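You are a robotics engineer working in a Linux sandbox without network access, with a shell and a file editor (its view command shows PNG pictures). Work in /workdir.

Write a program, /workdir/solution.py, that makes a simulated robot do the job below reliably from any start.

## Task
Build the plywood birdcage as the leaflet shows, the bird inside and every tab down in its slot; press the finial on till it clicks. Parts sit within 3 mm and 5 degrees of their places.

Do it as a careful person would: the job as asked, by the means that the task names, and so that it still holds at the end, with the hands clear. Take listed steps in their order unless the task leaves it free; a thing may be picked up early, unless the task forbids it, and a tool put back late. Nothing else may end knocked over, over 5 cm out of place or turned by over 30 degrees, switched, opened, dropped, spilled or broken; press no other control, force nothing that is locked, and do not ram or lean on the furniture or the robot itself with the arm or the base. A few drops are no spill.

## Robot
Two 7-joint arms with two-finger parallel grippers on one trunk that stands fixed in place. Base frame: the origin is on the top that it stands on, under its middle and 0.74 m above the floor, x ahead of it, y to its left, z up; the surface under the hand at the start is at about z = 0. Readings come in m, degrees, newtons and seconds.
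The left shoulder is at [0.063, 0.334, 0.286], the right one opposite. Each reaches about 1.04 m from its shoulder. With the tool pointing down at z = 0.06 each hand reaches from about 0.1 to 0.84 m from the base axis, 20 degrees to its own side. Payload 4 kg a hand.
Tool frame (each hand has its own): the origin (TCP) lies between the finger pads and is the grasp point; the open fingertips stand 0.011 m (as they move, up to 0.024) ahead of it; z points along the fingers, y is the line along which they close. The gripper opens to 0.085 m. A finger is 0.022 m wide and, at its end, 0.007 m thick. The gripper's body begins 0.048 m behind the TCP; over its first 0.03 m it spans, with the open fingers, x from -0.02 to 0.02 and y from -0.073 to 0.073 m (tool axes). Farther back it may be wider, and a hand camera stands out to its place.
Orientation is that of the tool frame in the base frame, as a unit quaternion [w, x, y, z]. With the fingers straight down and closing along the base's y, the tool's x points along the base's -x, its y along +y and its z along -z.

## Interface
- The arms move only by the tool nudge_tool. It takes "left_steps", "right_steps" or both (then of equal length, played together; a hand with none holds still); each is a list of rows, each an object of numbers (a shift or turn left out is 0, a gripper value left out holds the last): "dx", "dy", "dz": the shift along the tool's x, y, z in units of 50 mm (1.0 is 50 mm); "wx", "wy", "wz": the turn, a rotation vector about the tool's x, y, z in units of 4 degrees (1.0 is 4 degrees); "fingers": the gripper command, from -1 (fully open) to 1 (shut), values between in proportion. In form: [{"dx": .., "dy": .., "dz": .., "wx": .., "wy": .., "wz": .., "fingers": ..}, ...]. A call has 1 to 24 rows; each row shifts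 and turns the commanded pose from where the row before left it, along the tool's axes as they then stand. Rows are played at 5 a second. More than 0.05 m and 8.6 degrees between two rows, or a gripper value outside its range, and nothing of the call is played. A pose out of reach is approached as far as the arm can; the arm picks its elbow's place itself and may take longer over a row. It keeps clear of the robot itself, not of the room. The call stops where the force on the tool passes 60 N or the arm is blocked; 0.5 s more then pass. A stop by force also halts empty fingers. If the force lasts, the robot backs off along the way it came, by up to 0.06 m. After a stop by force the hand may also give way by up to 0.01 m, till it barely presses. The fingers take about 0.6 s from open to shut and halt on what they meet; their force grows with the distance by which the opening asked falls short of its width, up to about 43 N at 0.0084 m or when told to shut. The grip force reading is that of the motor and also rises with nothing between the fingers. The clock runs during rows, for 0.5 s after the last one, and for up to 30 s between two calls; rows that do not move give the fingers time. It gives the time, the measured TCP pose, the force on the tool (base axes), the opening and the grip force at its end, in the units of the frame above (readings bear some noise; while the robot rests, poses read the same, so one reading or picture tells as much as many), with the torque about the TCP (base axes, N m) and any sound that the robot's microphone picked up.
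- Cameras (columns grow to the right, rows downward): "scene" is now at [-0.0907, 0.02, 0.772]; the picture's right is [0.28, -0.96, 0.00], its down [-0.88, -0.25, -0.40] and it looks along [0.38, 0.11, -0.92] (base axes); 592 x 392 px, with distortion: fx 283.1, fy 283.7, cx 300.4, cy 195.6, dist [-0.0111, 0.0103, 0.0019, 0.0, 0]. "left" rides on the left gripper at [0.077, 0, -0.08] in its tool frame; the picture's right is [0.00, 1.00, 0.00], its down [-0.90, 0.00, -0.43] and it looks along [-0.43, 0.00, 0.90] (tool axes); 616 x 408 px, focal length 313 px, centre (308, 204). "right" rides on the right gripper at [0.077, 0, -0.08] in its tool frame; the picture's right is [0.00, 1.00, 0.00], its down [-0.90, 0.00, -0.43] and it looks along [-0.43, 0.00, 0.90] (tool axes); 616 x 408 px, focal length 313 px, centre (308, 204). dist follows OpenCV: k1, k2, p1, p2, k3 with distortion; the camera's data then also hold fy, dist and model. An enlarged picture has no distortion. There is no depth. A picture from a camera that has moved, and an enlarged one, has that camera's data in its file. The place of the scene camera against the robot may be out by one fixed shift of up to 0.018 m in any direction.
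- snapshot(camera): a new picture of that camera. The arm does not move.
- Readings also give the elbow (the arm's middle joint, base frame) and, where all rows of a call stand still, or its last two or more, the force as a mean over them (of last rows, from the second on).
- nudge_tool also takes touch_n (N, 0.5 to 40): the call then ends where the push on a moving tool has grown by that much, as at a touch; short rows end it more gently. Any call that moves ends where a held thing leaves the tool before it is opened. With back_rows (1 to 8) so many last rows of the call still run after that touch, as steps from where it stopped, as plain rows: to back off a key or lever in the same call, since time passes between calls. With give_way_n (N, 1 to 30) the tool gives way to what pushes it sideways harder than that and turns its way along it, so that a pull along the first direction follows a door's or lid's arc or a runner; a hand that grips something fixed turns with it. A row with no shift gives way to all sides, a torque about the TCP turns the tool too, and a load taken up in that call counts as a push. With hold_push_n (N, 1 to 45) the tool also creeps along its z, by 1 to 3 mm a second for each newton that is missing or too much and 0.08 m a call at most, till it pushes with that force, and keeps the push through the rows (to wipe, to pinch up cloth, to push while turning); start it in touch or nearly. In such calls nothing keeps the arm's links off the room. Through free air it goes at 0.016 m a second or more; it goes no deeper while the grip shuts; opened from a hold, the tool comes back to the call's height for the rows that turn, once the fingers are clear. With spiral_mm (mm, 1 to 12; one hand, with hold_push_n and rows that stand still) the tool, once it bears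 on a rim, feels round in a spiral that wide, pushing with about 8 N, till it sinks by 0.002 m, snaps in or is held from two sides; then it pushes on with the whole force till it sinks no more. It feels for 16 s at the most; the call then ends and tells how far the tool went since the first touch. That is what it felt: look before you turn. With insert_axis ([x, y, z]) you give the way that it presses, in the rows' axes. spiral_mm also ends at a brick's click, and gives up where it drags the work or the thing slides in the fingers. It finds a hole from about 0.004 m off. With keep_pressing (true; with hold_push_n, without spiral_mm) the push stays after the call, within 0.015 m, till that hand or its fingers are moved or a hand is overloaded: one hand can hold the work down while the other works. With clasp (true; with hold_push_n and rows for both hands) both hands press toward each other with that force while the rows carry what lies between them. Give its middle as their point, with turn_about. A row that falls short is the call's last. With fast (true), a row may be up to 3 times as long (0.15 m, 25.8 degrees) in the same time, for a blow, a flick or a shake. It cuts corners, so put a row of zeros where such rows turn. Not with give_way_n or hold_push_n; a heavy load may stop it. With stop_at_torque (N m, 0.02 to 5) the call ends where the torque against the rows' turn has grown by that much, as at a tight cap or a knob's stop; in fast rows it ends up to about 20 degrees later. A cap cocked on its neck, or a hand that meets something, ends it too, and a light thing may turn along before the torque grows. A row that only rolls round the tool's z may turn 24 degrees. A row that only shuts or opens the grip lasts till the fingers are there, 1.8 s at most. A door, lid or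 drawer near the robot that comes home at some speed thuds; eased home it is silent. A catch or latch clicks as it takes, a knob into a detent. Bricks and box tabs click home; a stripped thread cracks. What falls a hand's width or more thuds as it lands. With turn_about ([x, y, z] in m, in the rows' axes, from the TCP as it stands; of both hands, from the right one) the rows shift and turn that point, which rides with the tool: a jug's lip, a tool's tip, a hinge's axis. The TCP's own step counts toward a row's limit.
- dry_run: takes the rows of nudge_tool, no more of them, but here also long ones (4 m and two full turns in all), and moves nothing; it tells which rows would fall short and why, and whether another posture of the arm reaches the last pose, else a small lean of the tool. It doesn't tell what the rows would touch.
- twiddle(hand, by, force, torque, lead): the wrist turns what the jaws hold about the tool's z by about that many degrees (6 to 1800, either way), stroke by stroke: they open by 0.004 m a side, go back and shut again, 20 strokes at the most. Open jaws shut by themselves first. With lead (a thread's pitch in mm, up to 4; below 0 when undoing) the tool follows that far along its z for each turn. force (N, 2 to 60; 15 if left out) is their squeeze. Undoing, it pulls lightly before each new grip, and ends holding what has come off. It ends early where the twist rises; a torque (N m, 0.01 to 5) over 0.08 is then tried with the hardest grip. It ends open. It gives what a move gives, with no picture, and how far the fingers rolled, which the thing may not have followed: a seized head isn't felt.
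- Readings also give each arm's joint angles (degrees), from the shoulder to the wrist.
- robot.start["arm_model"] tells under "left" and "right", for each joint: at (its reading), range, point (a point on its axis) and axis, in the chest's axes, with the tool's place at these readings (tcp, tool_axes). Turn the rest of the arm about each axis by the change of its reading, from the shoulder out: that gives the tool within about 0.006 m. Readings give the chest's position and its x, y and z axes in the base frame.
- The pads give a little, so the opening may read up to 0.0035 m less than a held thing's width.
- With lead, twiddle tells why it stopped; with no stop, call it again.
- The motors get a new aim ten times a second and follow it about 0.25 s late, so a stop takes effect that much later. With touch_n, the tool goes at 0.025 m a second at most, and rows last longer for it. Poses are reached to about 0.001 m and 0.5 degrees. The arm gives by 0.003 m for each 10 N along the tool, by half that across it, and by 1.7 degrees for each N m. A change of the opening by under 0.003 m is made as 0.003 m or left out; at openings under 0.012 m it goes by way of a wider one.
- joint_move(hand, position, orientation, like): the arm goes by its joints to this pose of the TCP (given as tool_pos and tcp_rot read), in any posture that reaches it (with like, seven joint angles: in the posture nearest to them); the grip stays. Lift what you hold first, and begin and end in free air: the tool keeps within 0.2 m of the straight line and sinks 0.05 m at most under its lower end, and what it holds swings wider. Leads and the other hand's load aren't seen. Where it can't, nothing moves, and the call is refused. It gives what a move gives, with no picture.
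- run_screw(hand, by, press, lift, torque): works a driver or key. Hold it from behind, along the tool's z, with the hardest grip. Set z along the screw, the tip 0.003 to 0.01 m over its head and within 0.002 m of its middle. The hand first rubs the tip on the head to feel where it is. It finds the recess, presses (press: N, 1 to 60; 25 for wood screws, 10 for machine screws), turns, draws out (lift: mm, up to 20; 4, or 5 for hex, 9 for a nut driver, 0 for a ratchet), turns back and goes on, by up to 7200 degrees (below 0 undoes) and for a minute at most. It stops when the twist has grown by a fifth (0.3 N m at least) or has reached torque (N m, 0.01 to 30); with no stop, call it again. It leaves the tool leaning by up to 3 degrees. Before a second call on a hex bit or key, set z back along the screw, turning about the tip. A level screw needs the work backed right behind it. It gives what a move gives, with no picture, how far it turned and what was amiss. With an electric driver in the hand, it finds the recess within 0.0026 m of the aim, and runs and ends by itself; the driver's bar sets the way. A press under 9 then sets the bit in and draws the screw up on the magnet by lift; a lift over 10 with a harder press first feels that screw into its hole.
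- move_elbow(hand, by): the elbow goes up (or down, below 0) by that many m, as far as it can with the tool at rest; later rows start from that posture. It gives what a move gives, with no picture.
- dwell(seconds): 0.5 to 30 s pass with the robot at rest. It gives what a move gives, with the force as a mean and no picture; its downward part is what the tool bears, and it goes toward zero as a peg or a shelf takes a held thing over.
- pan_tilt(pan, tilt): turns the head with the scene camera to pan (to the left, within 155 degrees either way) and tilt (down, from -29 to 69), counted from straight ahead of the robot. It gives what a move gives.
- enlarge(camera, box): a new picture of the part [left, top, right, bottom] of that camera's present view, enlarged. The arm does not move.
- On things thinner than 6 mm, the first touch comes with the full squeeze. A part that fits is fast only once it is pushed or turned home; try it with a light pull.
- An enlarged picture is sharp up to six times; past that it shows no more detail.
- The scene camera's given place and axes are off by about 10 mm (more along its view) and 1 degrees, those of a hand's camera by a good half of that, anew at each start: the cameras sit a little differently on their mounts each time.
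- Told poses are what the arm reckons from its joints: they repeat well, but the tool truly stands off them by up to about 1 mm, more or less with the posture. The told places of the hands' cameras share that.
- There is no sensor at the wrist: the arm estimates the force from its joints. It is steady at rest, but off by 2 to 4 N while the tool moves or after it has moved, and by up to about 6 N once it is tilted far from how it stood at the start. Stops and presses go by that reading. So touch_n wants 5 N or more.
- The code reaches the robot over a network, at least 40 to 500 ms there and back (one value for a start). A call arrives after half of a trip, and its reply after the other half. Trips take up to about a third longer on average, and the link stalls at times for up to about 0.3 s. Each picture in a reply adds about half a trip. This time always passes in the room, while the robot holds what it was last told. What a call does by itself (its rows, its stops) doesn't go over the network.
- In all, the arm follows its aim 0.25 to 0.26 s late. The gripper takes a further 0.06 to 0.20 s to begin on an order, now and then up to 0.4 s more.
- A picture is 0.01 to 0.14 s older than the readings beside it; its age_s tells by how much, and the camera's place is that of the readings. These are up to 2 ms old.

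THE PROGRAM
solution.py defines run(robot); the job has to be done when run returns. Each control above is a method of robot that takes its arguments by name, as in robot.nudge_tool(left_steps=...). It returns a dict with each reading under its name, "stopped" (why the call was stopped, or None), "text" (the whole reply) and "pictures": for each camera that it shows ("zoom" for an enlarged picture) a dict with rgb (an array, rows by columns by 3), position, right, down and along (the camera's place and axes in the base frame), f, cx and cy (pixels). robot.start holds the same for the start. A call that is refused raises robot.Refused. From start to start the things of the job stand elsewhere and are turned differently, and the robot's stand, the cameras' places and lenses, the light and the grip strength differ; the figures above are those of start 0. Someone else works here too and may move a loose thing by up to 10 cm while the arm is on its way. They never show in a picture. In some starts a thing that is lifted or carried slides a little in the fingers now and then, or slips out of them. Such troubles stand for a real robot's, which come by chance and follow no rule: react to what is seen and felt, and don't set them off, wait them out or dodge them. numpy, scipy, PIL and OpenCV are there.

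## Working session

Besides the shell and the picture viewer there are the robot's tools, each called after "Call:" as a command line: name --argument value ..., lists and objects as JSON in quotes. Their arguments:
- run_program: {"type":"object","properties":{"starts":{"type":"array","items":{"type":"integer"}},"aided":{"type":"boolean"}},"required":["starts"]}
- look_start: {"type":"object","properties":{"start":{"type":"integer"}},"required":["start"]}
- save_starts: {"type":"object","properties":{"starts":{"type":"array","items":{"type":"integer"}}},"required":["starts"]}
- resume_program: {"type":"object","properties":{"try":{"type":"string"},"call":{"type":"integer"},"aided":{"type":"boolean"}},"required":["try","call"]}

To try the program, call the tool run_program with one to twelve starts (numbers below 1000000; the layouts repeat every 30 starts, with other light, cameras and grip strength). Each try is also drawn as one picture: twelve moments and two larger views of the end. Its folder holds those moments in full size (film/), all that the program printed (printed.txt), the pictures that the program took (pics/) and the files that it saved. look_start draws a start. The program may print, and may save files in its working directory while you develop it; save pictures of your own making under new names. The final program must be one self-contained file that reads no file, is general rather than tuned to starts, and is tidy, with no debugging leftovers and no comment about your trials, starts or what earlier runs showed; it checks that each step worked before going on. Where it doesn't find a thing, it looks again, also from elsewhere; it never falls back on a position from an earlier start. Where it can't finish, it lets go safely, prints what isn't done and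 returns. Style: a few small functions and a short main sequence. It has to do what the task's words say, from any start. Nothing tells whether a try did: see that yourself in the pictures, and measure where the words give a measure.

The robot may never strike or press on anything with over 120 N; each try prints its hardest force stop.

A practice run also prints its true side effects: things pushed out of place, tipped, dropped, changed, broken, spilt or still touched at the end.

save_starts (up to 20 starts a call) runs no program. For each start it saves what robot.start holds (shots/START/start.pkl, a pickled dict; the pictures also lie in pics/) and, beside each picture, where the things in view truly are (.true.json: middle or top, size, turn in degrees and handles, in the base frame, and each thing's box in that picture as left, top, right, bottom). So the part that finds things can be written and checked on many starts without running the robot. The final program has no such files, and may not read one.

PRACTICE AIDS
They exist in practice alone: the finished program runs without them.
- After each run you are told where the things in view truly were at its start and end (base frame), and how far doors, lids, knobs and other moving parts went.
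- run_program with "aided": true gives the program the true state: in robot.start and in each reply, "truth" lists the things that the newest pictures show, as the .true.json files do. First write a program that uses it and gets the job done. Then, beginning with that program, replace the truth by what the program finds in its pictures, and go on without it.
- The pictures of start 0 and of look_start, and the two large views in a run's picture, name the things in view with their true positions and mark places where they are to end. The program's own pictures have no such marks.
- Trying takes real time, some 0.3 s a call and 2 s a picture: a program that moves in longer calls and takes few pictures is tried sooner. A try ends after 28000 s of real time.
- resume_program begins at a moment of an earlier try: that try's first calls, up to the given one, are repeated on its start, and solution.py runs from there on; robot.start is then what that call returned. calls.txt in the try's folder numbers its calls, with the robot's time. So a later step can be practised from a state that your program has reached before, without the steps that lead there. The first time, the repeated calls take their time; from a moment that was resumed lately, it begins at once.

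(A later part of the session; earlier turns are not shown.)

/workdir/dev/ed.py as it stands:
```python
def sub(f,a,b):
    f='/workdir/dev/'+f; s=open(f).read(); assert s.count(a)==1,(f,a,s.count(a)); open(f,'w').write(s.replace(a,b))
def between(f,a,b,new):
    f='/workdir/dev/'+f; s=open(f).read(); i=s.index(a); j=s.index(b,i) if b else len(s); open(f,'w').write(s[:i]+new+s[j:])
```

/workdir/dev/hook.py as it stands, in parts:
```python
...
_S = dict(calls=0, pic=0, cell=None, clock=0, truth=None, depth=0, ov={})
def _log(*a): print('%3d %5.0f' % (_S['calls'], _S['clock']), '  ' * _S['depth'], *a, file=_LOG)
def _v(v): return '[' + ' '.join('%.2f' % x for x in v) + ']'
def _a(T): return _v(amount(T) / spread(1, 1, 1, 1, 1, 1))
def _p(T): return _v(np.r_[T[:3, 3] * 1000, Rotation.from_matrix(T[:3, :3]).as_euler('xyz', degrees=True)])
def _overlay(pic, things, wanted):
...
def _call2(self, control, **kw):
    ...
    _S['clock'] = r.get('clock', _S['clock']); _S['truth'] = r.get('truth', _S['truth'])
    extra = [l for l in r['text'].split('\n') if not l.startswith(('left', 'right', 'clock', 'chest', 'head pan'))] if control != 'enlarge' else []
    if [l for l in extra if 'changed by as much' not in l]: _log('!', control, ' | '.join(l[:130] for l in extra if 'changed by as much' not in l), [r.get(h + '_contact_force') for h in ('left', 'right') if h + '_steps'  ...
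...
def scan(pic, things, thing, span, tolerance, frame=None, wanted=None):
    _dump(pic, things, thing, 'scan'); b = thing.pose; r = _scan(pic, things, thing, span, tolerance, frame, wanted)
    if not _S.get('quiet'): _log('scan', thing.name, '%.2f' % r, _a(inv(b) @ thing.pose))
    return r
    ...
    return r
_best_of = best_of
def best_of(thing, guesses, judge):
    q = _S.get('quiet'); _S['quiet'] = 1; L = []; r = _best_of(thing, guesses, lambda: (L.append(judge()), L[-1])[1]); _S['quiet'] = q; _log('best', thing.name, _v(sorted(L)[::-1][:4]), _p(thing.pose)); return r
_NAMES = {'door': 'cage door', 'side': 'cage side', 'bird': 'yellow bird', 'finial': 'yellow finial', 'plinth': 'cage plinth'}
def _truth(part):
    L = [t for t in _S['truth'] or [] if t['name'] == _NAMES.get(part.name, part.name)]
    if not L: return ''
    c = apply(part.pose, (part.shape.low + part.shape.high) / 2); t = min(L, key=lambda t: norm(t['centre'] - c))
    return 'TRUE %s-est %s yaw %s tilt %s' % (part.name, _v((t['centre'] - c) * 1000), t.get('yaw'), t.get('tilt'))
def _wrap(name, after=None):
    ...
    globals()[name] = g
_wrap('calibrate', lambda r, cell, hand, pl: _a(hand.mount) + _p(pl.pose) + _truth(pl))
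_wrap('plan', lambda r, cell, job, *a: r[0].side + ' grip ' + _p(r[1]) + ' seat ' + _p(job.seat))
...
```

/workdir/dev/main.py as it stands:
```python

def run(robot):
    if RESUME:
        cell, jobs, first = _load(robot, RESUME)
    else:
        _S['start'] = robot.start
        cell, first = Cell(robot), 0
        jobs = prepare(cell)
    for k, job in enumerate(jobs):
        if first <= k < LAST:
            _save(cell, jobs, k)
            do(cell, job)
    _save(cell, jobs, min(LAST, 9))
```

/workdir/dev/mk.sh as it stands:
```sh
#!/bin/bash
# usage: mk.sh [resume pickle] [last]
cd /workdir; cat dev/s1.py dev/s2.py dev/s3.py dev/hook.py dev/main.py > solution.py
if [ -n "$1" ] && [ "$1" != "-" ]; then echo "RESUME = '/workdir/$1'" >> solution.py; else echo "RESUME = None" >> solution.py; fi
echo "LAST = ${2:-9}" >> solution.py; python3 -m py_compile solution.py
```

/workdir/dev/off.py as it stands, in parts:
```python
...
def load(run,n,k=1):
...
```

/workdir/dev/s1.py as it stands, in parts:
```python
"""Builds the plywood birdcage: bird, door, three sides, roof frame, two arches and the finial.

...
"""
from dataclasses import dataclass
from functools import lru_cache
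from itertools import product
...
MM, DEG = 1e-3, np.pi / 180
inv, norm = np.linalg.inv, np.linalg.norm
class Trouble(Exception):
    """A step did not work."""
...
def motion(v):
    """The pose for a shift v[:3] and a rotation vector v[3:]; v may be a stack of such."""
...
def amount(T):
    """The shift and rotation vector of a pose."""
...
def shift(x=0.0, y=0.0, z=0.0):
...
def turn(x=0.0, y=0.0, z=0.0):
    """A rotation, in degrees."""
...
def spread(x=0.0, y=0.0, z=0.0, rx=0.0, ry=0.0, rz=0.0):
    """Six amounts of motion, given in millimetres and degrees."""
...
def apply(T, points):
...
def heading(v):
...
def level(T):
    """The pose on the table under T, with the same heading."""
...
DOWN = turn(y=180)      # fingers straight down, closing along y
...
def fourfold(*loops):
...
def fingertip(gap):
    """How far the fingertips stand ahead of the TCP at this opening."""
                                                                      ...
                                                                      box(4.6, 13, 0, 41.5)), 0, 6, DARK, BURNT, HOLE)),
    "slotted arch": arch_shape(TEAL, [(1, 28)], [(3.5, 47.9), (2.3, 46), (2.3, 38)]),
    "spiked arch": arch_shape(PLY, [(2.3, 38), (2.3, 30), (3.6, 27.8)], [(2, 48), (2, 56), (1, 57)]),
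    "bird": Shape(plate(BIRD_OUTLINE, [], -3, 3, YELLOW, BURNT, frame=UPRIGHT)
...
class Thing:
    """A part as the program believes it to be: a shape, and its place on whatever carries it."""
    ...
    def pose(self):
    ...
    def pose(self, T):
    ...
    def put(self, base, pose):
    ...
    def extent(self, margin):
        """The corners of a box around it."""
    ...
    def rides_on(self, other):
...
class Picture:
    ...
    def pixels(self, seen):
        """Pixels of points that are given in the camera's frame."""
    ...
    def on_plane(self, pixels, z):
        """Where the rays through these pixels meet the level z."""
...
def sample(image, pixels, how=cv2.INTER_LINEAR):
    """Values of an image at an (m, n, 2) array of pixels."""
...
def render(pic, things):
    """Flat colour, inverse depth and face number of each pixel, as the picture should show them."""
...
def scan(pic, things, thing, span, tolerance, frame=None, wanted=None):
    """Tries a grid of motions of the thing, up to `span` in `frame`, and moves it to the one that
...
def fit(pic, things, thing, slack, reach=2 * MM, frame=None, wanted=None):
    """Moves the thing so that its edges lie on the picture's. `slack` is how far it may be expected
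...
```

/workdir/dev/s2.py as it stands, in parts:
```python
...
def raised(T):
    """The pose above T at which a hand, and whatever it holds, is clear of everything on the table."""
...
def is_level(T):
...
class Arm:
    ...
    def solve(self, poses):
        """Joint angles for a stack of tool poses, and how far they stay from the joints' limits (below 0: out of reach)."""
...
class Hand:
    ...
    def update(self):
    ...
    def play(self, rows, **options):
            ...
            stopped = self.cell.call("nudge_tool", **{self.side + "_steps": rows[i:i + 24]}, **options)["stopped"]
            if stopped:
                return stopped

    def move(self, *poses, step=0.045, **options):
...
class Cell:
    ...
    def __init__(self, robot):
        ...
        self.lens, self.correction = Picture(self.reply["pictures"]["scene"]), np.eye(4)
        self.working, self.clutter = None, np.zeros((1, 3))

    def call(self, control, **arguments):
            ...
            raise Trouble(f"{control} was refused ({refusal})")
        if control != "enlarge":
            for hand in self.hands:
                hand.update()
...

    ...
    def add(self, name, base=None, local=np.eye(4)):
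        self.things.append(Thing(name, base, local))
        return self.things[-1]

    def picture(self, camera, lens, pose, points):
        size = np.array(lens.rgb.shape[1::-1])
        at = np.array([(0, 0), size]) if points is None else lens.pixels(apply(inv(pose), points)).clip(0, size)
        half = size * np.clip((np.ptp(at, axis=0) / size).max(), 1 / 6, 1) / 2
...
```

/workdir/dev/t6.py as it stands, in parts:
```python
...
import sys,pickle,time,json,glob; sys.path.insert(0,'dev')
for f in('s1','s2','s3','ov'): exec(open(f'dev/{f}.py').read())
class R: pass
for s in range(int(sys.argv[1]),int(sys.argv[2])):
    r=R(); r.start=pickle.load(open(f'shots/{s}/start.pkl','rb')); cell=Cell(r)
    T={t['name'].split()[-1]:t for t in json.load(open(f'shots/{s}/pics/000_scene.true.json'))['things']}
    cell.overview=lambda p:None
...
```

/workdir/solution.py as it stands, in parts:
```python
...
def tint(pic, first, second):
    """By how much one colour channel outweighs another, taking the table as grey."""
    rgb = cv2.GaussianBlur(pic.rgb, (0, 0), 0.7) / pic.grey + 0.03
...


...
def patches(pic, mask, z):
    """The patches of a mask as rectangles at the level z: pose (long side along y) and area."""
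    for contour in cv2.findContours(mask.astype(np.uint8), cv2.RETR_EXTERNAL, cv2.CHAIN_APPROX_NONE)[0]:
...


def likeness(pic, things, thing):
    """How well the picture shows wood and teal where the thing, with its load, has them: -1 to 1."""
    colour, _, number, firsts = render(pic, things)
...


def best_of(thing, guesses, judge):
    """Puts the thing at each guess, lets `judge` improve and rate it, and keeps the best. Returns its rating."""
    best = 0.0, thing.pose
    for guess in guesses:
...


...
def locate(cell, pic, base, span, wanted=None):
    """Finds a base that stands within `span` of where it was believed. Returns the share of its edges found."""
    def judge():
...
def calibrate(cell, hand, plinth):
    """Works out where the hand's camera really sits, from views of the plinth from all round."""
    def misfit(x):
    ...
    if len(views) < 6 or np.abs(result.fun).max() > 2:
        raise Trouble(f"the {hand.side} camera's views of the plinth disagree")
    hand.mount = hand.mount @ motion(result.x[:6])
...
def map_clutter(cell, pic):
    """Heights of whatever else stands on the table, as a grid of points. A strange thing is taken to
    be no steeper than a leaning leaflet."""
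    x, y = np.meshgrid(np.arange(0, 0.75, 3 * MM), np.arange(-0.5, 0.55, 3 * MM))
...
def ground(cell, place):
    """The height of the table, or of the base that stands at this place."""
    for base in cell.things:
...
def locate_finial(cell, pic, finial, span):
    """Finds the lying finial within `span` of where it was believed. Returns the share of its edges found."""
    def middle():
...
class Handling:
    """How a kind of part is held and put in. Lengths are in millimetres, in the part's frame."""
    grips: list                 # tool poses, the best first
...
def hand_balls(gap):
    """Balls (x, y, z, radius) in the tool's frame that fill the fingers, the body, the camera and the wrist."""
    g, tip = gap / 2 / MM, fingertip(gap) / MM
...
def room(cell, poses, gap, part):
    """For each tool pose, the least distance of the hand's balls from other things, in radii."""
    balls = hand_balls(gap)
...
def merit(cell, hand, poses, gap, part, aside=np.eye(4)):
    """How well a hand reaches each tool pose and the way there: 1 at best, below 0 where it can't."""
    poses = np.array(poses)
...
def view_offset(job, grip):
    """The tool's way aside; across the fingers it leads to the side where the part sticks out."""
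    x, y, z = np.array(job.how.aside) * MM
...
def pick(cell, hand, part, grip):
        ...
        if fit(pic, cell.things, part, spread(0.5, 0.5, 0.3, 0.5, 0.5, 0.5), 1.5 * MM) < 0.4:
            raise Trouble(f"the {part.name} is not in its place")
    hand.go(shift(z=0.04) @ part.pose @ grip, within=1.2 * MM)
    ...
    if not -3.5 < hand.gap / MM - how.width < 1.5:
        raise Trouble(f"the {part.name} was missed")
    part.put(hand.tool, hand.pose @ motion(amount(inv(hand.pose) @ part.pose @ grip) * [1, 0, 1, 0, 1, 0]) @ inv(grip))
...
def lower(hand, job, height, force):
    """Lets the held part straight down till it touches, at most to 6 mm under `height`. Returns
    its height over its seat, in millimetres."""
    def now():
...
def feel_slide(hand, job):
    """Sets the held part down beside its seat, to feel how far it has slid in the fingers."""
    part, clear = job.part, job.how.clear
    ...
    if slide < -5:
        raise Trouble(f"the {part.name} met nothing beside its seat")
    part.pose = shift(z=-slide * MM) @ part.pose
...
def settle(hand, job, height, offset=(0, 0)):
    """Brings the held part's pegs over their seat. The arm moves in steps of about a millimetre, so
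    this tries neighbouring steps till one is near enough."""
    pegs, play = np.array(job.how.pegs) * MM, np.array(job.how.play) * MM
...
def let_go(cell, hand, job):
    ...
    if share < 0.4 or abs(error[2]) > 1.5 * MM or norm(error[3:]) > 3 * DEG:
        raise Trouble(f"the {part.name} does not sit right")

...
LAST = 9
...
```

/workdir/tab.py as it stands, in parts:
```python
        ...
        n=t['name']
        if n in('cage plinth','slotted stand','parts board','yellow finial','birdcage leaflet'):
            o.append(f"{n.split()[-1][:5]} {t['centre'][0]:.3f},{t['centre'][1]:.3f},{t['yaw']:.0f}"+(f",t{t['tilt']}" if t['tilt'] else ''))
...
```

```bash
cd /workdir; cp dev/s3.py dev/s3_old.py; cat > /tmp/e.py <<'E'
exec(open('/workdir/dev/ed.py').read())
sub('s1.py','from dataclasses import dataclass\n','from dataclasses import dataclass, field, replace\n')
sub('s2.py','''            if stopped:
                return stopped
''','''            if stopped and "left the tool" in stopped:
                raise Trouble(f"a part slipped out of the {self.side} hand")
            if stopped:
                return stopped
''')
sub('s2.py','''        self.working, self.clutter = None, np.zeros((1, 3))
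''','''        self.working, self.clutter, self.clicked = self.hands[1], np.zeros((1, 3)), False
''')
sub('s2.py','''        if control != "enlarge":
''','''        self.clicked |= any(sound in str(self.reply.get("heard")) for sound in ("snap", "click"))
        if control != "enlarge":
''')
sub('s2.py','''        self.things.append(Thing(name, base, local))
        return self.things[-1]
''','''        self.things.append(Thing(name, base, local))
        return self.things[-1]

    def named(self, name):
        return next(thing for thing in self.things if thing.name == name)
''')
E
python3 /tmp/e.py; cat > dev/s3.py <<'E'


# ---------------------------------------------------------------- finding things

REGION = np.array([(x, y, 0) for x in (0.08, 0.66) for y in (-0.42, 0.48)])     # where the hands can work
BASES = ("board", "stand", "plinth")


def tint(pic, first, second):
    """By how much one colour channel outweighs another, taking the table as grey."""
    rgb = cv2.GaussianBlur(pic.rgb, (0, 0), 0.7) / pic.grey + 0.03
    return (rgb[..., first] - rgb[..., second]) / (rgb[..., first] + rgb[..., second])


def yellow(pic):
    return tint(pic, 1, 2) - np.abs(tint(pic, 0, 1)) > 0.18


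def patches(pic, mask, z):
    """The patches of a mask as rectangles at the level z: pose (long side along y) and area."""
    for contour in cv2.findContours(mask.astype(np.uint8), cv2.RETR_EXTERNAL, cv2.CHAIN_APPROX_NONE)[0]:
        middle, (w, h), angle = cv2.minAreaRect(pic.on_plane(contour[:, 0], z)[:, :2].astype(np.float32))
        yield shift(*middle) @ turn(z=angle + 90 * (w > h)), w * h


def likeness(pic, things, thing):
    """How well the picture shows wood and teal where the thing, with its load, has them: -1 to 1."""
    colour, _, number, firsts = render(pic, things)
    own = np.array([False] + [t.rides_on(thing) for t in things])[np.searchsorted(firsts, number, "right")]
    agreement = np.clip(tint(pic, 0, 2) / 0.1, -1, 1) * np.sign(colour[..., 0] - colour[..., 2])
    return agreement[own].sum() / max(1, own.sum())


def best_of(thing, guesses, judge, least=0.0):
    """Puts the thing at each guess, lets `judge` improve and rate it, and keeps the best. Returns its
    rating; if none reaches `least`, the thing stays where it was and the rating is 0."""
    best = 0.0, thing.pose
    for guess in guesses:
        thing.pose = guess
        rating = judge()
        if rating > max(best[0], least):
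            best = rating, thing.pose
    rating, thing.pose = best
    return rating


def lookouts(cell):
    """Ways to take a picture of the table: the scene camera, then the hands' cameras from above."""
    yield cell.overview
    for x, y, yaw in ((0.42, 0.12, 180), (0.42, -0.14, 180), (0.28, 0.12, 0), (0.28, -0.14, 0)):
        hand = cell.hands[y < 0]
        cell.use(hand)
        hand.travel(shift(x, y, 0.32) @ turn(z=yaw) @ DOWN)
        yield hand.look


def find(cell, thing, spot):
    if not any(spot(cell, look, thing) for look in lookouts(cell)):
        raise Trouble(f"the {thing.name} was not found")


def spot_base(cell, look, base):
    """Whether the plinth, the stand or the board shows anywhere in a view of the table."""
    def judge():
        scan(pic, cell.things, base, spread(35, 35, rz=45 if base.name == "plinth" else 12), 5 * MM)
        return scan(pic, cell.things, base, spread(5, 5, rz=4), 2 * MM) * likeness(pic, cell.things, base)
    pic = look(REGION)
    wood = cv2.morphologyEx((np.abs(tint(pic, 0, 2)) > 0.14).astype(np.uint8), cv2.MORPH_OPEN, np.ones((5, 5)))
    area, before = np.prod((base.shape.high - base.shape.low)[:2]), level(base.pose)
    places = [T for T, size in patches(pic, wood, 0.015) if 0.7 * area < size]
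    if base.name == "plinth":
        guesses = [T @ turn(z=90 * round(heading((inv(T) @ before)[:, 0]) / 90)) for T in places]
    else:
        guesses = [T @ turn(z=a) for T in places for a in (0, 180)]
    return best_of(base, [before] + guesses, judge, 0.3) > 0


def locate(cell, pic, base, span, wanted=None):
    """Finds a base that stands within `span` of where it was believed. Returns the share of its edges found."""
    def judge():
        scan(pic, cell.things, base, spread(6, 6, rz=3), 1.2 * MM, wanted=wanted)
        return fit(pic, cell.things, base, spread(3, 3, 0.3, 0.03, 0.03, 2), 2.5 * MM, wanted=wanted)
    guesses = [level(base.pose)]
    if span > 10 * MM:
        base.pose = guesses[0]
        scan(pic, cell.things, base, spread(span / MM, span / MM, rz=20), 5 * MM, wanted=wanted)
        guesses, base.pose = guesses + [base.pose], guesses[0]
    return best_of(base, guesses, judge, 0.45)


def calibrate(cell, hand, plinth):
    """Works out where the hand's camera really sits, from views of the plinth from all round."""
    def misfit(x):
        true = shift(*x[6:8]) @ level(plinth.pose) @ turn(z=x[8] / DEG)
        errors = [amount(inv(true @ shift(z=0.018)) @ told @ motion(x[:6]) @ seen @ shift(z=0.018)) for told, seen in views]
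        return np.r_[(errors / spread(1, 1, 1, 0.4, 0.4, 0.4)).ravel(), x[:6] / spread(40, 40, 40, 8, 8, 8)]

    def viewpoint(wrist, aside=0.0):
        poses = [shift(*plinth.pose[:2, 3], 0.17) @ turn(z=yaw) @ DOWN @ shift(0.025, aside) for yaw in range(0, 360, 10)]
        angles, margin = hand.arm.solve(poses)
        return poses[(np.abs(angles[:, 6] - wrist * DEG) + 10 * (margin < 3 * DEG)).argmin()]
    views = []
    cell.use(hand)
    hand.travel(raised(viewpoint(-135)))
    locate(cell, hand.look(), plinth, 0.11)
    for wrist, aside in product((-135, -45, 45, 135), (-0.06, 0.06)):
        hand.travel(viewpoint(wrist, aside), lift=False)
        pic = hand.look(plinth.extent(20 * MM))
        scan(pic, cell.things, plinth, spread(25, 25, 15, rz=3), 3 * MM)
        if min(fit(pic, cell.things, plinth, spread(20, 20, 20, 2, 2, 2), reach) for reach in (5 * MM, 2 * MM)) > 0.5:
            views.append((pic.pose, inv(pic.pose) @ plinth.pose))
        plinth.pose = level(plinth.pose)
    if len(views) < 6:
        raise Trouble(f"the {hand.side} camera lost sight of the plinth")
    result = least_squares(misfit, np.zeros(9), x_scale=MM)
    if np.abs(result.fun).max() > 2:
        raise Trouble(f"the {hand.side} camera's views of the plinth disagree")
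    hand.mount = hand.mount @ motion(result.x[:6])
    plinth.pose = shift(*result.x[6:8]) @ plinth.pose @ turn(z=result.x[8] / DEG)


def align_overview(cell, plinth):
    """Shifts the scene camera so that it shows the plinth where the hands found it."""
    true = plinth.pose
    if not spot_base(cell, cell.overview, plinth) or norm((true - plinth.pose)[:3, 3]) > 0.05:
        raise Trouble("the scene camera and the hands disagree about the plinth")
    change = shift(*(true - plinth.pose)[:3, 3])
    for name in BASES:
        cell.named(name).pose = change @ cell.named(name).pose
    cell.correction, plinth.pose = change @ cell.correction, true


def map_clutter(cell, pic):
    """Heights of whatever else stands on the table, as a grid of points. A strange thing is taken to
    be no steeper than a leaning leaflet."""
    def largest(mask):
        labels = cv2.connectedComponents(mask.astype(np.uint8), connectivity=4)[1]
        return labels == np.bincount(labels[mask > 0]).argmax()
    x, y = np.meshgrid(np.arange(0, 0.75, 3 * MM), np.arange(-0.5, 0.55, 3 * MM))
    shade = np.log(cv2.GaussianBlur(pic.rgb.mean(2), (0, 0), 1) + 10)
    table = largest(cv2.erode((np.hypot(*np.gradient(shade)) < 0.018).astype(np.uint8), np.ones((3, 3))))
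    known = cv2.dilate(((render(pic, cell.things)[1] > 0) | yellow(pic)).astype(np.uint8), np.ones((9, 9)))
    free = largest(cv2.dilate(table | known, np.ones((7, 7)))).astype(np.uint8)
    free = sample(free, pic.pixels(apply(inv(pic.pose), np.dstack([x, y, 0 * x]))), cv2.INTER_NEAREST)
    depth = cv2.distanceTransform(1 - free, cv2.DIST_L2, 5) * 3 * MM
    cell.clutter = np.dstack([x, y, np.where(depth > 0, 0.016 + 1.3 * depth, 0)]).reshape(-1, 3)


def clutter_height(cell, places):
    return cell.clutter[cKDTree(cell.clutter[:, :2]).query(places[..., :2])[1], 2]


def ground(cell, place):
    """The height of the table, or of the base that stands at this place."""
    for base in map(cell.named, BASES):
        if (np.abs(apply(inv(base.pose), place)[:2]) < base.shape.high[:2]).all():
            return base.shape.high[2]
    return 0.0


def lying(tilt=103):
    """The finial on its side over the origin; it rests on its knob, or at 90 degrees on its barrel alone."""
    return shift(-0.002) @ turn(y=tilt) @ shift(-0.0089, 0, -0.0117)


def under(cell, finial):
    """The frame on the ground in which the finial lies."""
    place = apply(finial.pose, np.array([0.003, 0, 0.014]))
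    return shift(*place[:2], ground(cell, place)) @ turn(z=heading(finial.pose[:, 2]))


def locate_finial(cell, pic, finial, span):
    """Finds the lying finial within `span` of where it was believed. Returns the share of its edges found."""
    def roughly():
        return scan(pic, cell.things, finial, spread(5, 5, rz=25), 1 * MM, under(cell, finial))

    def closely():
        scan(pic, cell.things, finial, spread(4, 4, rz=8), 0.7 * MM, under(cell, finial))
        return fit(pic, cell.things, finial, spread(3, 3, 0.3, 0, 0.5, 10), 1.5 * MM, under(cell, finial))
    here = under(cell, finial)
    if span > 10 * MM:
        places = [T[:3, 3] for T, size in patches(pic, yellow(pic), here[2, 3] + 0.009)
                  if 150e-6 < size < 1200e-6 and norm((T - here)[:2, 3]) < span and clutter_height(cell, T[:3, 3]) < 0.03]
        guesses = [shift(*p[:2], ground(cell, p)) @ turn(z=yaw) @ lying() for p in places for yaw in range(0, 360, 45)]
        if not best_of(finial, guesses, roughly, 0.6):
            return 0.0
    return best_of(finial, [under(cell, finial) @ lying(tilt) for tilt in (103, 90)], closely, 0.5)


def spot_finial(cell, look, finial):
    """Whether the finial lies anywhere in a view of the table. The leaflet's drawings of it count as clutter."""
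    pic, before = look(REGION), (finial.base, finial.local)
    for T, size in patches(pic, yellow(pic), 0.009):
        if 100e-6 < size < 1200e-6 and clutter_height(cell, T[:3, 3]) < 0.03:
            finial.put(None, shift(*T[:2, 3], ground(cell, T[:3, 3])) @ lying())
            if locate_finial(cell, look(finial.extent(0.03)), finial, 0.025):
                return True
    finial.base, finial.local = before
    return False


def sight(cell, hand, thing, span):
    """Looks for a thing that is not held, with whatever it stands on. Returns the picture."""
    pic, root = hand.look(None if span > 10 * MM else thing.extent(30 * MM)), thing.root
    if not (locate_finial if root.name == "finial" else locate)(cell, pic, root, span):
        raise Trouble(f"the {root.name} is not where it was")
    return pic


# ---------------------------------------------------------------- choosing a grip

@dataclass
class Handling:
    """How a kind of part is held and put in. Lengths are in millimetres, in the part's frame."""
    grips: list                 # tool poses, the best first
    width: float                # between the fingers
    turns: tuple                # degrees about the upright by which the seated part may be turned
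    pegs: list                  # the points that enter the seat first
    play: tuple                 # how far they may be off, along x and y
    depth: float                # how far the part then sinks
    clear: float                # the height at which it is clear of its seat
    beside: tuple               # a place beside the seat where it comes to rest
    aside: tuple = (0, 0, 0)    # where the tool goes, in its own frame, to see the seat past the part
    stands: bool = False        # whether it stands on a flat top between open fingers


def pinches(places, leans):
    return [shift(x * MM, 0, z * MM) @ turn(y=lean) @ turn(z=flip) @ DOWN
            for lean in leans for x, z in places for flip in (0, 180)]


TIP = fingertip(0.018)
WALL = Handling(pinches([(0, 87)], (0, 12, -12)) + pinches([(0, 87), (20, 87), (-20, 87)], (24, -24, 36, -36)),
                4, (0, 180), [(-21, 0, -13), (21, 0, -13)], (0.6, 0.45), 13, 13, (6, 6, 13), stands=True)
ARCH = Handling(pinches([(0, 52)], (0, 12, -12)),
                4, (0, 180), [(-41.5, 0, -5), (41.5, 0, -5)], (0.6, 0.35), 5, 5, (0, 8, 5), stands=True)
HANDLING = {
    "bird": Handling(pinches([(0, 58)], (0, 12, -12)), 6, (0,), [(0, 0, -9)], (0.4, 0.4), 9, 9, (6, 6, 9)),
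    "door": WALL,
    "side": WALL,
    "roof frame": Handling([turn(z=a) @ shift(0, 0.04, 0.0185) @ turn(z=flip) @ DOWN
                            for a in (0, 90, 180, 270) for flip in (0, 180)], 28, (0, 180),
                           np.c_[np.vstack(fourfold(np.array([(20, 42)]))), np.zeros(4)], (0.4, 0.4), 7, 7, (6, 6, 7), (0, 110, 0)),
    "slotted arch": ARCH,
    "spiked arch": replace(ARCH, grips=pinches([(18, 46), (-18, 46)], (0,)), clear=20, beside=(0, 42, 5)),
    "finial": Handling([shift(z=0.0125) @ turn(y=90 + pitch) @ turn(z=180) @ shift(z=deep * MM - TIP)
                        for pitch, deep in ((-4, 5.2), (4, 3.8), (-13, 6.5))], 18, range(0, 360, 10),
                       [(0, 0, 0)], (0.4, 0.4), 9, 9, (0, 4, 9), (0, 0, -110)),
}
LAYING = replace(HANDLING["finial"], turns=(0,), aside=(0, 0, 0), grips=[      # the finial, only to lay it elsewhere
    inv(lying()) @ shift(-0.007, 0, 0.003) @ turn(y=lean) @ shift(-0.011 * lean / 40) @ turn(z=flip) @ DOWN @ shift(z=-TIP)
    for lean in (0, 20, -20, 40, -40) for flip in (0, 180)])


@dataclass
class Job:
    """A part, its seat on another, and the way chosen to put it there."""
    part: Thing
    base: Thing
    seat: np.ndarray
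    guide: list                 # the things by which the seat is sighted
    how: Handling = None
    hand: Hand = None
    grip: np.ndarray = None
    tried: list = field(default_factory=list)

    def __post_init__(self):
        self.how = self.how or HANDLING[self.part.name]
        self.opening = (self.how.width + 14) * MM
        self.home = Thing(self.part.name, self.part.base, self.part.local)

    @property
    def held(self):
        return self.hand is not None and self.part.base is self.hand.tool

    def goal(self, height=0.0):
        """The part's pose so many millimetres over its seat."""
        return shift(z=height * MM) @ self.base.pose @ self.seat

    def over(self, height):
        """The tool's pose that holds the part there."""
        return self.goal(height) @ inv(self.part.local)

    def aside(self, grip):
        """The tool's way aside; across the fingers it leads to the side where the part sticks out."""
        x, y, z = np.array(self.how.aside) * MM
        return shift(x, y * np.sign(inv(grip)[1, 3]), z)


def hand_balls(gap):
    """Balls (x, y, z, radius) in the tool's frame that fill the fingers, the body, the camera and the wrist."""
    g, tip = gap / 2 / MM, fingertip(gap) / MM
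    finger = [(x, g + 3.5, tip - z, 3.5) for x in (-7.5, 0, 7.5) for z in (3.5, 10)]
    finger += [(0, g + 7, tip - 18, 10), (0, g + 11, tip - 34, 13), (0, g + 20, tip - 55, 17), (0, 50, -63, 22)]
    half = finger + [(0, 20, -63, 22), (77, 28, -88, 23)]
    wrist = [(77, 0, -88, 23)] + [(0, 0, z, 48) for z in range(-115, -330, -40)]
    return np.array(half + [(x, -y, z, r) for x, y, z, r in half] + wrist) * MM


def room(cell, job, poses):
    """For each tool pose, the least distance of the hand's balls from other things, in radii."""
    balls = hand_balls(job.opening)
    centres = np.array([apply(T, balls[:, :3]) for T in poses])
    columns = [np.zeros(2)] + [hand.arm.point[1, :2] for hand in cell.hands]
    distance = np.min([centres[..., 2]] + [norm(centres[..., :2] - column, axis=2) - 0.075 for column in columns], 0)
    for thing in cell.things[len(cell.hands):]:
        local, shape = apply(inv(thing.pose), centres), thing.shape
        if thing.name in BASES:
            distance = np.minimum(distance, norm(local - local.clip(shape.low, shape.high), axis=2))
        elif thing is not job.part:
            distance = np.minimum(distance, shape.tree.query(local, distance_upper_bound=0.08)[0])
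    if job.part.name == "finial":
        above = cKDTree(cell.clutter).query(centres)[0] * (centres[..., 2] > clutter_height(cell, centres))
        distance = np.minimum(distance, np.maximum(above, (0.9 if job.how is LAYING else 0) * balls[:, 3]))
    return (distance / balls[:, 3]).min(1)


def merit(cell, job, hand, poses, aside=np.eye(4)):
    """How well a hand reaches each tool pose and the way there: 1 at best, below 0 where it can't."""
    way = [change(T) for T in (*poses, *np.array(poses) @ aside) for change in (np.copy, raised)]
    reach = hand.arm.solve(way)[1].reshape(2, -1, 2).min((0, 2))
    return np.minimum(np.minimum((reach - 3 * DEG) / (15 * DEG), (room(cell, job, poses) - 0.85) / 0.3), 1)


def options(cell, job, pose):
    """Ways to take the part from this pose to its seat, as (rating, hand, number of the grip, turn of the seat)."""
    grips, found = job.how.grips, []
    choices = list(product(range(len(grips)), job.how.turns))
    for hand in cell.hands:
        taking = merit(cell, job, hand, [pose @ grip for grip in grips])
        placing = merit(cell, job, hand, [job.goal() @ turn(z=a) @ grips[k] for k, a in choices],
                        np.array([job.aside(grips[k]) for k, _ in choices]))
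        for (k, a), m in zip(choices, placing):
            bonus = 0.1 * (hand is cell.working) - 0.15 * np.sqrt(k // 2) - 0.15 * job.tried.count((hand, k))
            if min(taking[k], m) > 0:
                found.append((min(taking[k], m) + 0.1 * m + bonus, hand, k, a))
    return found


def plan(cell, job):
    """Chooses the hand, the grip and the turn of the seat. Returns whether there is any that will do."""
    found = options(cell, job, job.part.pose)
    if found:
        _, job.hand, k, a = max(found, key=lambda option: option[0])
        job.grip, job.seat = job.how.grips[k], job.seat @ turn(z=a)
        job.tried.append((job.hand, k))
    return bool(found)


# ---------------------------------------------------------------- handling the parts

def grasp(job):
    """Goes the last way down to the part, grips it and lifts it a little."""
    hand, part, grip = job.hand, job.part, job.grip
    hand.go(part.pose @ grip, step=8 * MM, touch_n=8)
    hand.fingers(0)
    if not -3.5 < hand.gap / MM - job.how.width < 1.5:
        raise Trouble(f"the {part.name} was missed")
    part.put(hand.tool, hand.pose @ motion(amount(inv(hand.pose) @ part.pose @ grip) * [1, 0, 1, 0, 1, 0]) @ inv(grip))
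    hand.go(shift(z=0.04) @ hand.pose, step=8 * MM)


def pick(cell, job):
    """Looks at the part from high up and from close by, and takes it."""
    hand, part, grip, planned = job.hand, job.part, job.grip, job.part.pose
    cell.use(hand)
    hand.fingers(job.opening)
    hand.travel(raised(part.pose @ grip))
    sight(cell, hand, part, 0.12)
    if norm((part.pose - planned)[:3, 3]) > 0.02 and not any(o[1] is hand and job.how.grips[o[2]] is grip
                                                             for o in options(cell, job, part.pose)):
        raise Trouble(f"the {part.name} has been moved")
    hand.travel(raised(part.pose @ grip))
    hand.go(shift(z=0.045) @ part.pose @ grip)
    pic = sight(cell, hand, part, 6 * MM)
    if part.base:
        scan(pic, cell.things, part, spread(5, 5, rz=5) if part.name == "roof frame" else spread(rx=3, ry=2), 0.8 * MM)
        if fit(pic, cell.things, part, spread(0.5, 0.5, 0.3, 0.5, 0.5, 0.5), 1.5 * MM) < 0.4:
            raise Trouble(f"the {part.name} is not in its place")
    else:
        job.home.pose = part.pose
    hand.go(shift(z=0.04) @ part.pose @ grip, within=1.2 * MM)
    grasp(job)


def set_down(job, base, pose, opening):
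    """Lowers the held part till it rests on a flat top, at about this pose, and opens the fingers."""
    hand, goal = job.hand, pose @ job.grip
    hand.travel(raised(goal))
    hand.go(shift(z=0.05) @ goal, step=0.02, touch_n=10)
    hand.move(shift(z=-0.003) @ goal, step=2.5 * MM, touch_n=8)
    hand.fingers(opening)
    job.part.put(base, pose)


def resting_place(job):
    """Where the part can be set down: a part that stands goes beside its old slot."""
    return job.home.pose @ (shift(0, 0.012, job.how.depth * MM) if job.how.stands else np.eye(4))


def regrip(cell, job):
    """Stands the part up between the open fingers, and takes it afresh."""
    job.hand.travel(raised(resting_place(job) @ job.grip))
    sight(cell, job.hand, job.home, 0.12)
    set_down(job, job.home.base, resting_place(job), 0.012)
    scan(job.hand.look(job.part.extent(15 * MM)), cell.things, job.part, spread(x=8), 0.4 * MM)
    grasp(job)


def lay_elsewhere(cell, job):
    """Lays the finial on the board in such a way that a hand can take it as it has to be held."""
    board, finial = cell.named("board"), job.part
    for y, yaw in product((0.09, 0.03), range(0, 360, 30)):
        move = Job(finial, board, shift(0, y, board.shape.high[2]) @ turn(z=yaw) @ lying(), [], LAYING)
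        if max([option[0] for option in options(cell, job, move.goal())], default=0) > 0.6 and plan(cell, move):
            job.hand = move.hand
            pick(cell, move)
            set_down(move, None, move.goal(), move.opening)
            move.hand.go(raised(move.hand.pose), step=0.02)
            return find(cell, finial, spot_finial)


def lower(job, height, force):
    """Lets the held part straight down till it touches, at most to 6 mm under `height`. Returns
    its height over its seat, in millimetres."""
    def now():
        return (job.part.pose - job.goal())[2, 3] / MM
    job.hand.move(shift(z=(height - 6 - now()) * MM) @ job.hand.pose, step=2.5 * MM, touch_n=force)
    return now()


def feel_slide(job):
    """Sets the held part down beside its seat, to feel how far it has slid in the fingers."""
    hand, part, (x, y, height) = job.hand, job.part, job.how.beside
    outward = -1 if inv(job.seat)[1, 3] > 0 else 1
    hand.go(job.goal(job.how.clear + 28) @ shift(x * MM, outward * y * MM) @ inv(part.local), step=0.02, touch_n=10)
    slide = lower(job, height, 7) - height - 0.5
    if slide < -5:
        raise Trouble(f"the {part.name} met nothing beside its seat")
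    if abs(slide) > 1 or part.name != "finial":
        part.pose = shift(z=-slide * MM) @ part.pose
    hand.go(shift(z=0.012) @ hand.pose)
    if job.how.stands and norm((part.local @ job.grip)[:3, 3]) > 11 * MM:
        raise Trouble(f"the {part.name} has slid far in the fingers")


def sight_seat(cell, job):
    """Measures the seat, and how the part sits in the fingers, in one picture."""
    hand, part, cage = job.hand, job.part, job.base.root
    pic = hand.look(np.vstack([thing.extent(10 * MM) for thing in (part, *job.guide)]))
    if not locate(cell, pic, cage, 5 * MM, job.guide):
        raise Trouble(f"the {cage.name} is not where it was")
    frame = shift(*(hand.pose - part.pose)[:3, 3]) @ part.pose
    if is_level(hand.pose):     # from the side, distance shows by size rather than by height
        fit(pic, cell.things, cage, spread(3, 3, 3, 0.5, 0.5, 1), 1.5 * MM, job.base.pose, job.guide)
        scan(pic, cell.things, part, spread(6, ry=12), 0.5 * MM, frame)
        fit(pic, cell.things, part, spread(1, 0.2, 0.5, 0.5, 2, 0), 0.8 * MM, frame)
    else:
        scan(pic, cell.things, part, spread(3, ry=3), 0.4 * MM, frame)
        fit(pic, cell.things, part, spread(0.5, 0.2, 0.05, 0.2, 0.5, 0.2), 0.8 * MM, frame)


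def settle(job, height, offset):
    """Brings the held part's pegs over their seat. The arm moves in steps of about a millimetre, so
    this tries neighbouring steps till one is near enough."""
    hand, pegs, play = job.hand, np.array(job.how.pegs) * MM, np.array(job.how.play) * MM
    goal = job.goal(height) @ shift(*np.array(offset) * MM)
    for k in range(14):
        error = inv(goal) @ job.part.pose
        miss, twist = apply(error, pegs) - pegs, amount(error)[3:]
        if (np.abs(miss[:, :2]) < play * (1 + 0.12 * k)).all() and abs(miss[:, 2].mean()) < 1.2 * MM and norm(twist) < 0.8 * DEG:
            return
        back = np.r_[-miss.mean(0), -twist * (np.abs(twist) > 0.3 * DEG)]
        if norm(back[:3]) < 1.2 * MM:
            back[:3] = 0.7 * back[:3] + np.r_[0.6 * play * (np.cos(2.4 * k), np.sin(2.4 * k)), 0]
        about = goal @ shift(*pegs.mean(0) + miss.mean(0))
        if hand.move(about @ motion(back) @ inv(about) @ hand.pose, step=5 * MM, touch_n=6):
            return


def insert(cell, job):
    """Carries the held part to its seat, lines it up and lets it down; where it misses, it tries close by."""
    hand, how, aside = job.hand, job.how, job.aside(job.grip)
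    cell.use(hand)
    hand.travel(raised(job.over(0) @ aside))
    if is_level(hand.pose):
        hand.go(job.over(how.clear + 25) @ aside, step=0.02)
    sight(cell, hand, job.base, 0.12)
    hand.travel(raised(job.over(0) @ aside))
    for offset in [(0, 0), (0, 0), (0, 1), (0, -1), (1.2, 0), (-1.2, 0), (2.2, 0), (-2.2, 0)]:
        feel_slide(job)
        hand.go(job.over(how.clear + 12) @ aside, step=0.02)
        sight_seat(cell, job)
        hand.go(job.over(how.clear + 8), step=0.02)
        for height in sorted({how.clear, how.depth}, reverse=True):
            settle(job, height + 4, offset)
        if any(lower(job, 0, force) < 2.2 for force in (7, 12)):
            hand.fingers(job.opening)
            job.part.put(job.base, job.goal())
            return hand.go(shift(z=0.05) @ hand.pose, step=0.02)
        hand.go(shift(z=(how.clear + 5) * MM) @ hand.pose, step=5 * MM)
    raise Trouble(f"the {job.part.name} does not go in")


def press(cell, job):
    """Presses the finial down with the side of the shut fingers till it clicks."""
    hand, above = job.hand, job.goal(38) @ job.grip @ shift(z=0.006)
    for force in (15, 22, 30):
        if not cell.clicked:
            hand.fingers(0)
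            hand.go(above, step=0.02, touch_n=10)
            hand.move(shift(z=-0.02) @ above, step=2.5 * MM, touch_n=force)
            hand.go(above, step=0.02)


def sits_right(cell, job):
    """Looks from aside whether the part sits in its seat as it should."""
    hand, part, start = job.hand, job.part, job.goal(70) @ job.grip
    views = [start @ shift(0, 0, -0.1)] if is_level(start) else [start @ shift(y=y) for y in (-0.07, 0.07)]
    hand.go(start, views[hand.arm.solve(views)[1].argmax()])
    pic, part.pose = hand.look(np.vstack([job.base.extent(8 * MM), part.extent(12 * MM)])), job.goal()
    locate(cell, pic, part.root, 4 * MM, [t for t in cell.things if t.rides_on(job.base) and t is not part])
    scan(pic, cell.things, part, spread(z=job.how.depth), 0.5 * MM)
    share = fit(pic, cell.things, part, spread(0.3, 0.2, 1, 0.7, 0.7, 3 if part.name == "bird" else 0.3), 1.5 * MM)
    error = amount(inv(job.goal()) @ part.pose)
    return share > 0.4 and abs(error[2]) < 2 * MM and norm(error[3:]) < 3.5 * DEG


def finish(cell, job):
    """Presses the part home if it is the finial. Returns whether the job is done."""
    if job.part.name == "finial":
        press(cell, job)
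    return sits_right(cell, job) and (cell.clicked or job.part.name != "finial")


def put_in(cell, job):
    """Takes a job on from wherever it stands."""
    part = job.part
    if part.base is job.base:
        cell.use(job.hand)
        job.hand.travel(raised(job.goal() @ job.grip @ job.aside(job.grip)))
        sight(cell, job.hand, job.base, 0.12)
        if finish(cell, job):
            return
    if not job.held:
        if part.name == "finial":
            find(cell, part, spot_finial)
            if not options(cell, job, part.pose):
                lay_elsewhere(cell, job)
        if not plan(cell, job):
            raise Trouble(f"no hand can take the {part.name} and put it in")
        pick(cell, job)
    cell.clicked = False
    insert(cell, job)
    if not finish(cell, job):
        raise Trouble(f"the {part.name} does not sit right")


def regroup(cell, job):
    """After a step has failed: sees to the grip, gets the hands out of the way and finds the bases afresh."""
    hand = cell.working
    if job and job.held:
        hand.fingers(0)
        if hand.gap / MM < job.how.width - 3.2:
            at_seat = job.part.name != "finial" and hand.off(job.goal() @ job.grip) < 0.025
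            job.part.put(*((job.base, job.goal()) if at_seat else (job.home.base, job.home.pose)))
    if job and not job.held:
        hand.fingers(max(hand.gap, job.opening))
    hand.go(raised(hand.pose), step=0.02)
    for name in BASES:
        spot_base(cell, cell.overview, cell.named(name))
    if job and job.held and job.how.stands:
        regrip(cell, job)


def persist(cell, step, *arguments, job=None):
    """Does a step, in several attempts if need be."""
    for attempt in range(8):
        try:
            if attempt:
                regroup(cell, job)
            return step(cell, *arguments)
        except Trouble as trouble:
            print(f"Setback: {trouble}.")
    raise Trouble("too many setbacks")


def withdraw(cell, jobs):
    """Sets down whatever is held, and parks the hands."""
    for job in jobs:
        if job.held:
            set_down(job, job.home.base, resting_place(job), job.opening)
    for hand in cell.hands:
        hand.park()


# ---------------------------------------------------------------- the job

def unpack(cell):
    """Sets up the models of the kit as it comes. Returns the leaflet's steps."""
    board, stand, plinth = (cell.add(name, None, shift(x=-1) @ turn(z=-90)) for name in BASES)
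    walls = [cell.add("side" if k else "door", stand, shift(0, -0.09 + 0.06 * k, 0.018)) for k in range(4)]
    bird, roof, slotted, spiked = (cell.add(name, board, shift(*np.array(place) * MM)) for name, place in (
        ("bird", (-25, 7.5, 14)), ("roof frame", (0, -82.5, 22)),
        ("slotted arch", (0, 62.5, 14)), ("spiked arch", (0, 122.5, 14))))
    return [Job(bird, plinth, shift(z=0.018), [plinth]),
            *(Job(wall, plinth, turn(z=a) @ shift(0, -0.042, 0.018), [plinth]) for wall, a in zip(walls, (0, 90, 270, 180))),
            Job(roof, plinth, shift(z=0.108), walls),
            Job(slotted, roof, shift(z=0.006), [roof]),
            Job(spiked, roof, shift(z=0.006) @ turn(z=90), [roof]),
            Job(cell.add("finial", None, shift(x=-1)), spiked, shift(z=0.048), [roof, slotted, spiked])]


def survey(cell):
    """Finds the kit, and gets the three cameras to agree with the arms."""
    plinth = cell.named("plinth")
    for name in BASES:
        persist(cell, find, cell.named(name), spot_base)
    for hand in cell.hands:
        persist(cell, calibrate, hand, plinth)
    persist(cell, align_overview, plinth)
    map_clutter(cell, cell.overview(REGION))


def run(robot):
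    cell = Cell(robot)
    jobs = unpack(cell)
    try:
        survey(cell)
        while jobs:
            persist(cell, put_in, jobs[0], job=jobs[0])
            print(f"The {jobs.pop(0).part.name} is in.")
    except Trouble as trouble:
        print(f"Stopped: {trouble}. Not done: {', '.join(job.part.name for job in jobs)}.")
    try:
        withdraw(cell, jobs)
    except Trouble as trouble:
        print(f"The hands could not be withdrawn: {trouble}.")
E
cat > /tmp/e.py <<'E'
exec(open('/workdir/dev/ed.py').read())
between('hook.py','_best_of = best_of','_NAMES =','''_best_of = best_of
def best_of(thing, guesses, judge, least=0.0):
    q = _S.get('quiet'); _S['quiet'] = 1; L = []; b = thing.pose; _S['last'] = None
    r = _best_of(thing, guesses, lambda: (L.append(judge()), L[-1])[1], least); _S['quiet'] = q
    _log('best', thing.name, _v(sorted(L)[::-1][:4]), 'moved %.1f' % (1000 * norm((b - thing.pose)[:3, 3])), _p(thing.pose))
    if _S['last']: _overlay(*_S['last'])
    return r
''')
sub('hook.py','''    if not _S.get('quiet'): _log('scan',''','''    _S['last'] = pic, things, wanted or [t for t in things if t.rides_on(thing)]
    if not _S.get('quiet'): _log('scan',''')
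between('hook.py',"_wrap('calibrate'",None,'''def _wrap1(name, after):
    f = globals()[name]
    def g(*a, **k):
        c = _S['calls']; r = f(*a, **k); _log(name, after(r, *a), 'calls', _S['calls'] - c); return r
    globals()[name] = g
_J = lambda h: np.degrees(h.angles).round().astype(int).tolist()
_wrap('calibrate', lambda r, cell, hand, pl: _a(hand.mount) + _p(pl.pose) + _truth(pl))
_wrap1('plan', lambda r, cell, job: '%s %s %s seat %s' % (job.part.name, job.hand.side, job.tried[-1][1], _p(job.seat)) if r else 'NONE')
_wrap('grasp', lambda r, job: 'gap %s inhand %s J %s %s' % (job.hand.gap, _a(job.part.local @ job.grip), _J(job.hand), _truth(job.part)))
_wrap1('settle', lambda r, job, height, off: str(off) + _a(inv(job.goal(height)) @ job.part.pose))
_wrap1('lower', lambda r, job, height, force: '%s %s %s %s' % (force, _a(inv(job.goal()) @ job.part.pose), job.hand.cell.reply[job.hand.side + '_contact_force'], _truth(job.part)))
_wrap1('sight_seat', lambda r, cell, job: 'inhand %s J %s %s' % (_a(job.part.local @ job.grip), _J(job.hand), _truth(job.part)))
_wrap1('sits_right', lambda r, cell, job: str(r) + _a(inv(job.goal()) @ job.part.pose) + _truth(job.part))
for _n in ('pick', 'insert', 'spot_finial', 'regroup', 'regrip', 'set_down', 'lay_elsewhere', 'press', 'hand_over', 'find_fallen', 'withdraw'): _wrap(_n)

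def _save(cell, jobs, k):
    T = cell.things; ix = lambda t: T.index(t) if t else None
    _pickle.dump(dict(calls=_S['calls'], k=k, things=[(t.name, ix(t.base), t.local) for t in T], seats=[j.seat for j in jobs],
                      start=_S['start'], corr=[h.mount for h in cell.hands], scene=cell.correction, clutter=cell.clutter,
                      working=cell.hands.index(cell.working)), open('job%d.pkl' % k, 'wb'))
    _log('SAVED job', k, 'at call', _S['calls'])
def _load(robot, path):
    d = _pickle.load(open(path, 'rb')); now = robot.start
    class R: start = d['start']
    cell = Cell(R); cell.robot = robot; _S.update(calls=d['calls'], start=d['start'], cell=cell)
    cell.reply = now if 'left_tool_pos' in now else robot.dwell(seconds=0.5)
    for h, c in zip(cell.hands, d['corr']): h.mount = c; h.update()
    jobs = unpack(cell)
    for t, (name, b, local) in list(zip(cell.things, d['things']))[2:]: t.base, t.local = None if b is None else cell.things[b], local
    for j, s in zip(jobs, d['seats']): j.seat = s
    cell.correction, cell.clutter, cell.working = d['scene'], d['clutter'], cell.hands[d['working']]
    return cell, jobs, d['k']
''')
open('/workdir/dev/main.py','w').write('''

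def run(robot):
    if RESUME:
        cell, jobs, first = _load(robot, RESUME)
    else:
        _S['start'] = robot.start
        cell, first = Cell(robot), 0
        jobs = unpack(cell)
        survey(cell)
    try:
        for k, job in enumerate(jobs):
            if first <= k < LAST:
                _save(cell, jobs, k)
                persist(cell, put_in, job, job=job)
        print('ALL DONE', cell.clicked)
    except Trouble as e:
        print('FAILED', job.part.name, e)
    withdraw(cell, jobs)
''')
sub('hook.py',"for l in r['text'].split","for l in r['text'].split")
E
python3 /tmp/e.py; dev/mk.sh - 9
cat > dev/t5.py <<'E'
# planner on the true layouts
import sys,pickle,time,json,glob; sys.path.insert(0,'dev')
for f in('s1','s2','s3','ov'): exec(open(f'dev/{f}.py').read())
class R: pass
for s in range(int(sys.argv[1]),int(sys.argv[2])):
    r=R(); r.start=pickle.load(open(f'shots/{s}/start.pkl','rb')); cell=Cell(r)
    T={t['name'].split()[-1]:t for t in json.load(open(f'shots/{s}/pics/000_scene.true.json'))['things']}
    T['leaflet']=[t for t in json.load(open(f'shots/{s}/pics/000_scene.true.json'))['things'] if t['name']=='birdcage leaflet'][0]
    jobs=unpack(cell); o=[]; t0=time.time()
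    for n in BASES: t=T[n]; y=t['yaw']; cell.named(n).pose=shift(*t['centre'][:2])@turn(z=(y+45)%90-135 if n=='plinth' else y)
    x,y=np.meshgrid(np.arange(0,.75,.003),np.arange(-.5,.55,.003)); L=shift(*T['leaflet']['centre'][:2])@turn(z=T['leaflet']['yaw']+90)
    l=apply(inv(L),np.dstack([x,y,0*x])); d=np.minimum(l[...,0]+.096,.18-abs(l[...,1])); cell.clutter=np.dstack([x,y,np.where(d>0,.016+1.3*d,0)]).reshape(-1,3)
    for job in jobs[:8]:
        if plan(cell,job):
            h,g=job.hand,job.grip; cell.working=h
            o.append('%s%d(%.1f,%.1f)'%(h.side[0],job.tried[0][1],merit(cell,job,h,[job.part.pose@g])[0],merit(cell,job,h,[job.goal()@g],job.aside(g))[0]))
        else: o.append('NONE')
        job.part.put(job.base,job.goal())
    job=jobs[8]; p=np.array(T['finial']['centre']); f=''; board=cell.named('board')
    moves=[Job(job.part,board,shift(0,y,.014)@turn(z=yaw)@lying(),[],LAYING) for y,yaw in product((.09,.03),range(0,360,30))]
    moves=[m for m in moves if max([q[0] for q in options(cell,job,m.goal())],default=0)>.6]
    for yaw in range(0,360,30):
        P=shift(*p[:2],ground(cell,p))@turn(z=yaw)@lying(); op=options(cell,job,P)
        f+=max(op,key=lambda q:q[0])[1].side[0] if op else '+' if any(options(cell,m,P) for m in moves) else 'X'
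    print(s,*o,f,len(moves),round(time.time()-t0,1))
E
(python3 dev/t5.py 0 15 > /tmp/p1 & python3 dev/t5.py 15 30 > /tmp/p2; wait; cat /tmp/p1 /tmp/p2)
```

```text
Still running in the background as job /tmp/bash_jobs.1000/c9c4f6fcf6b2 (pid 4615).
```

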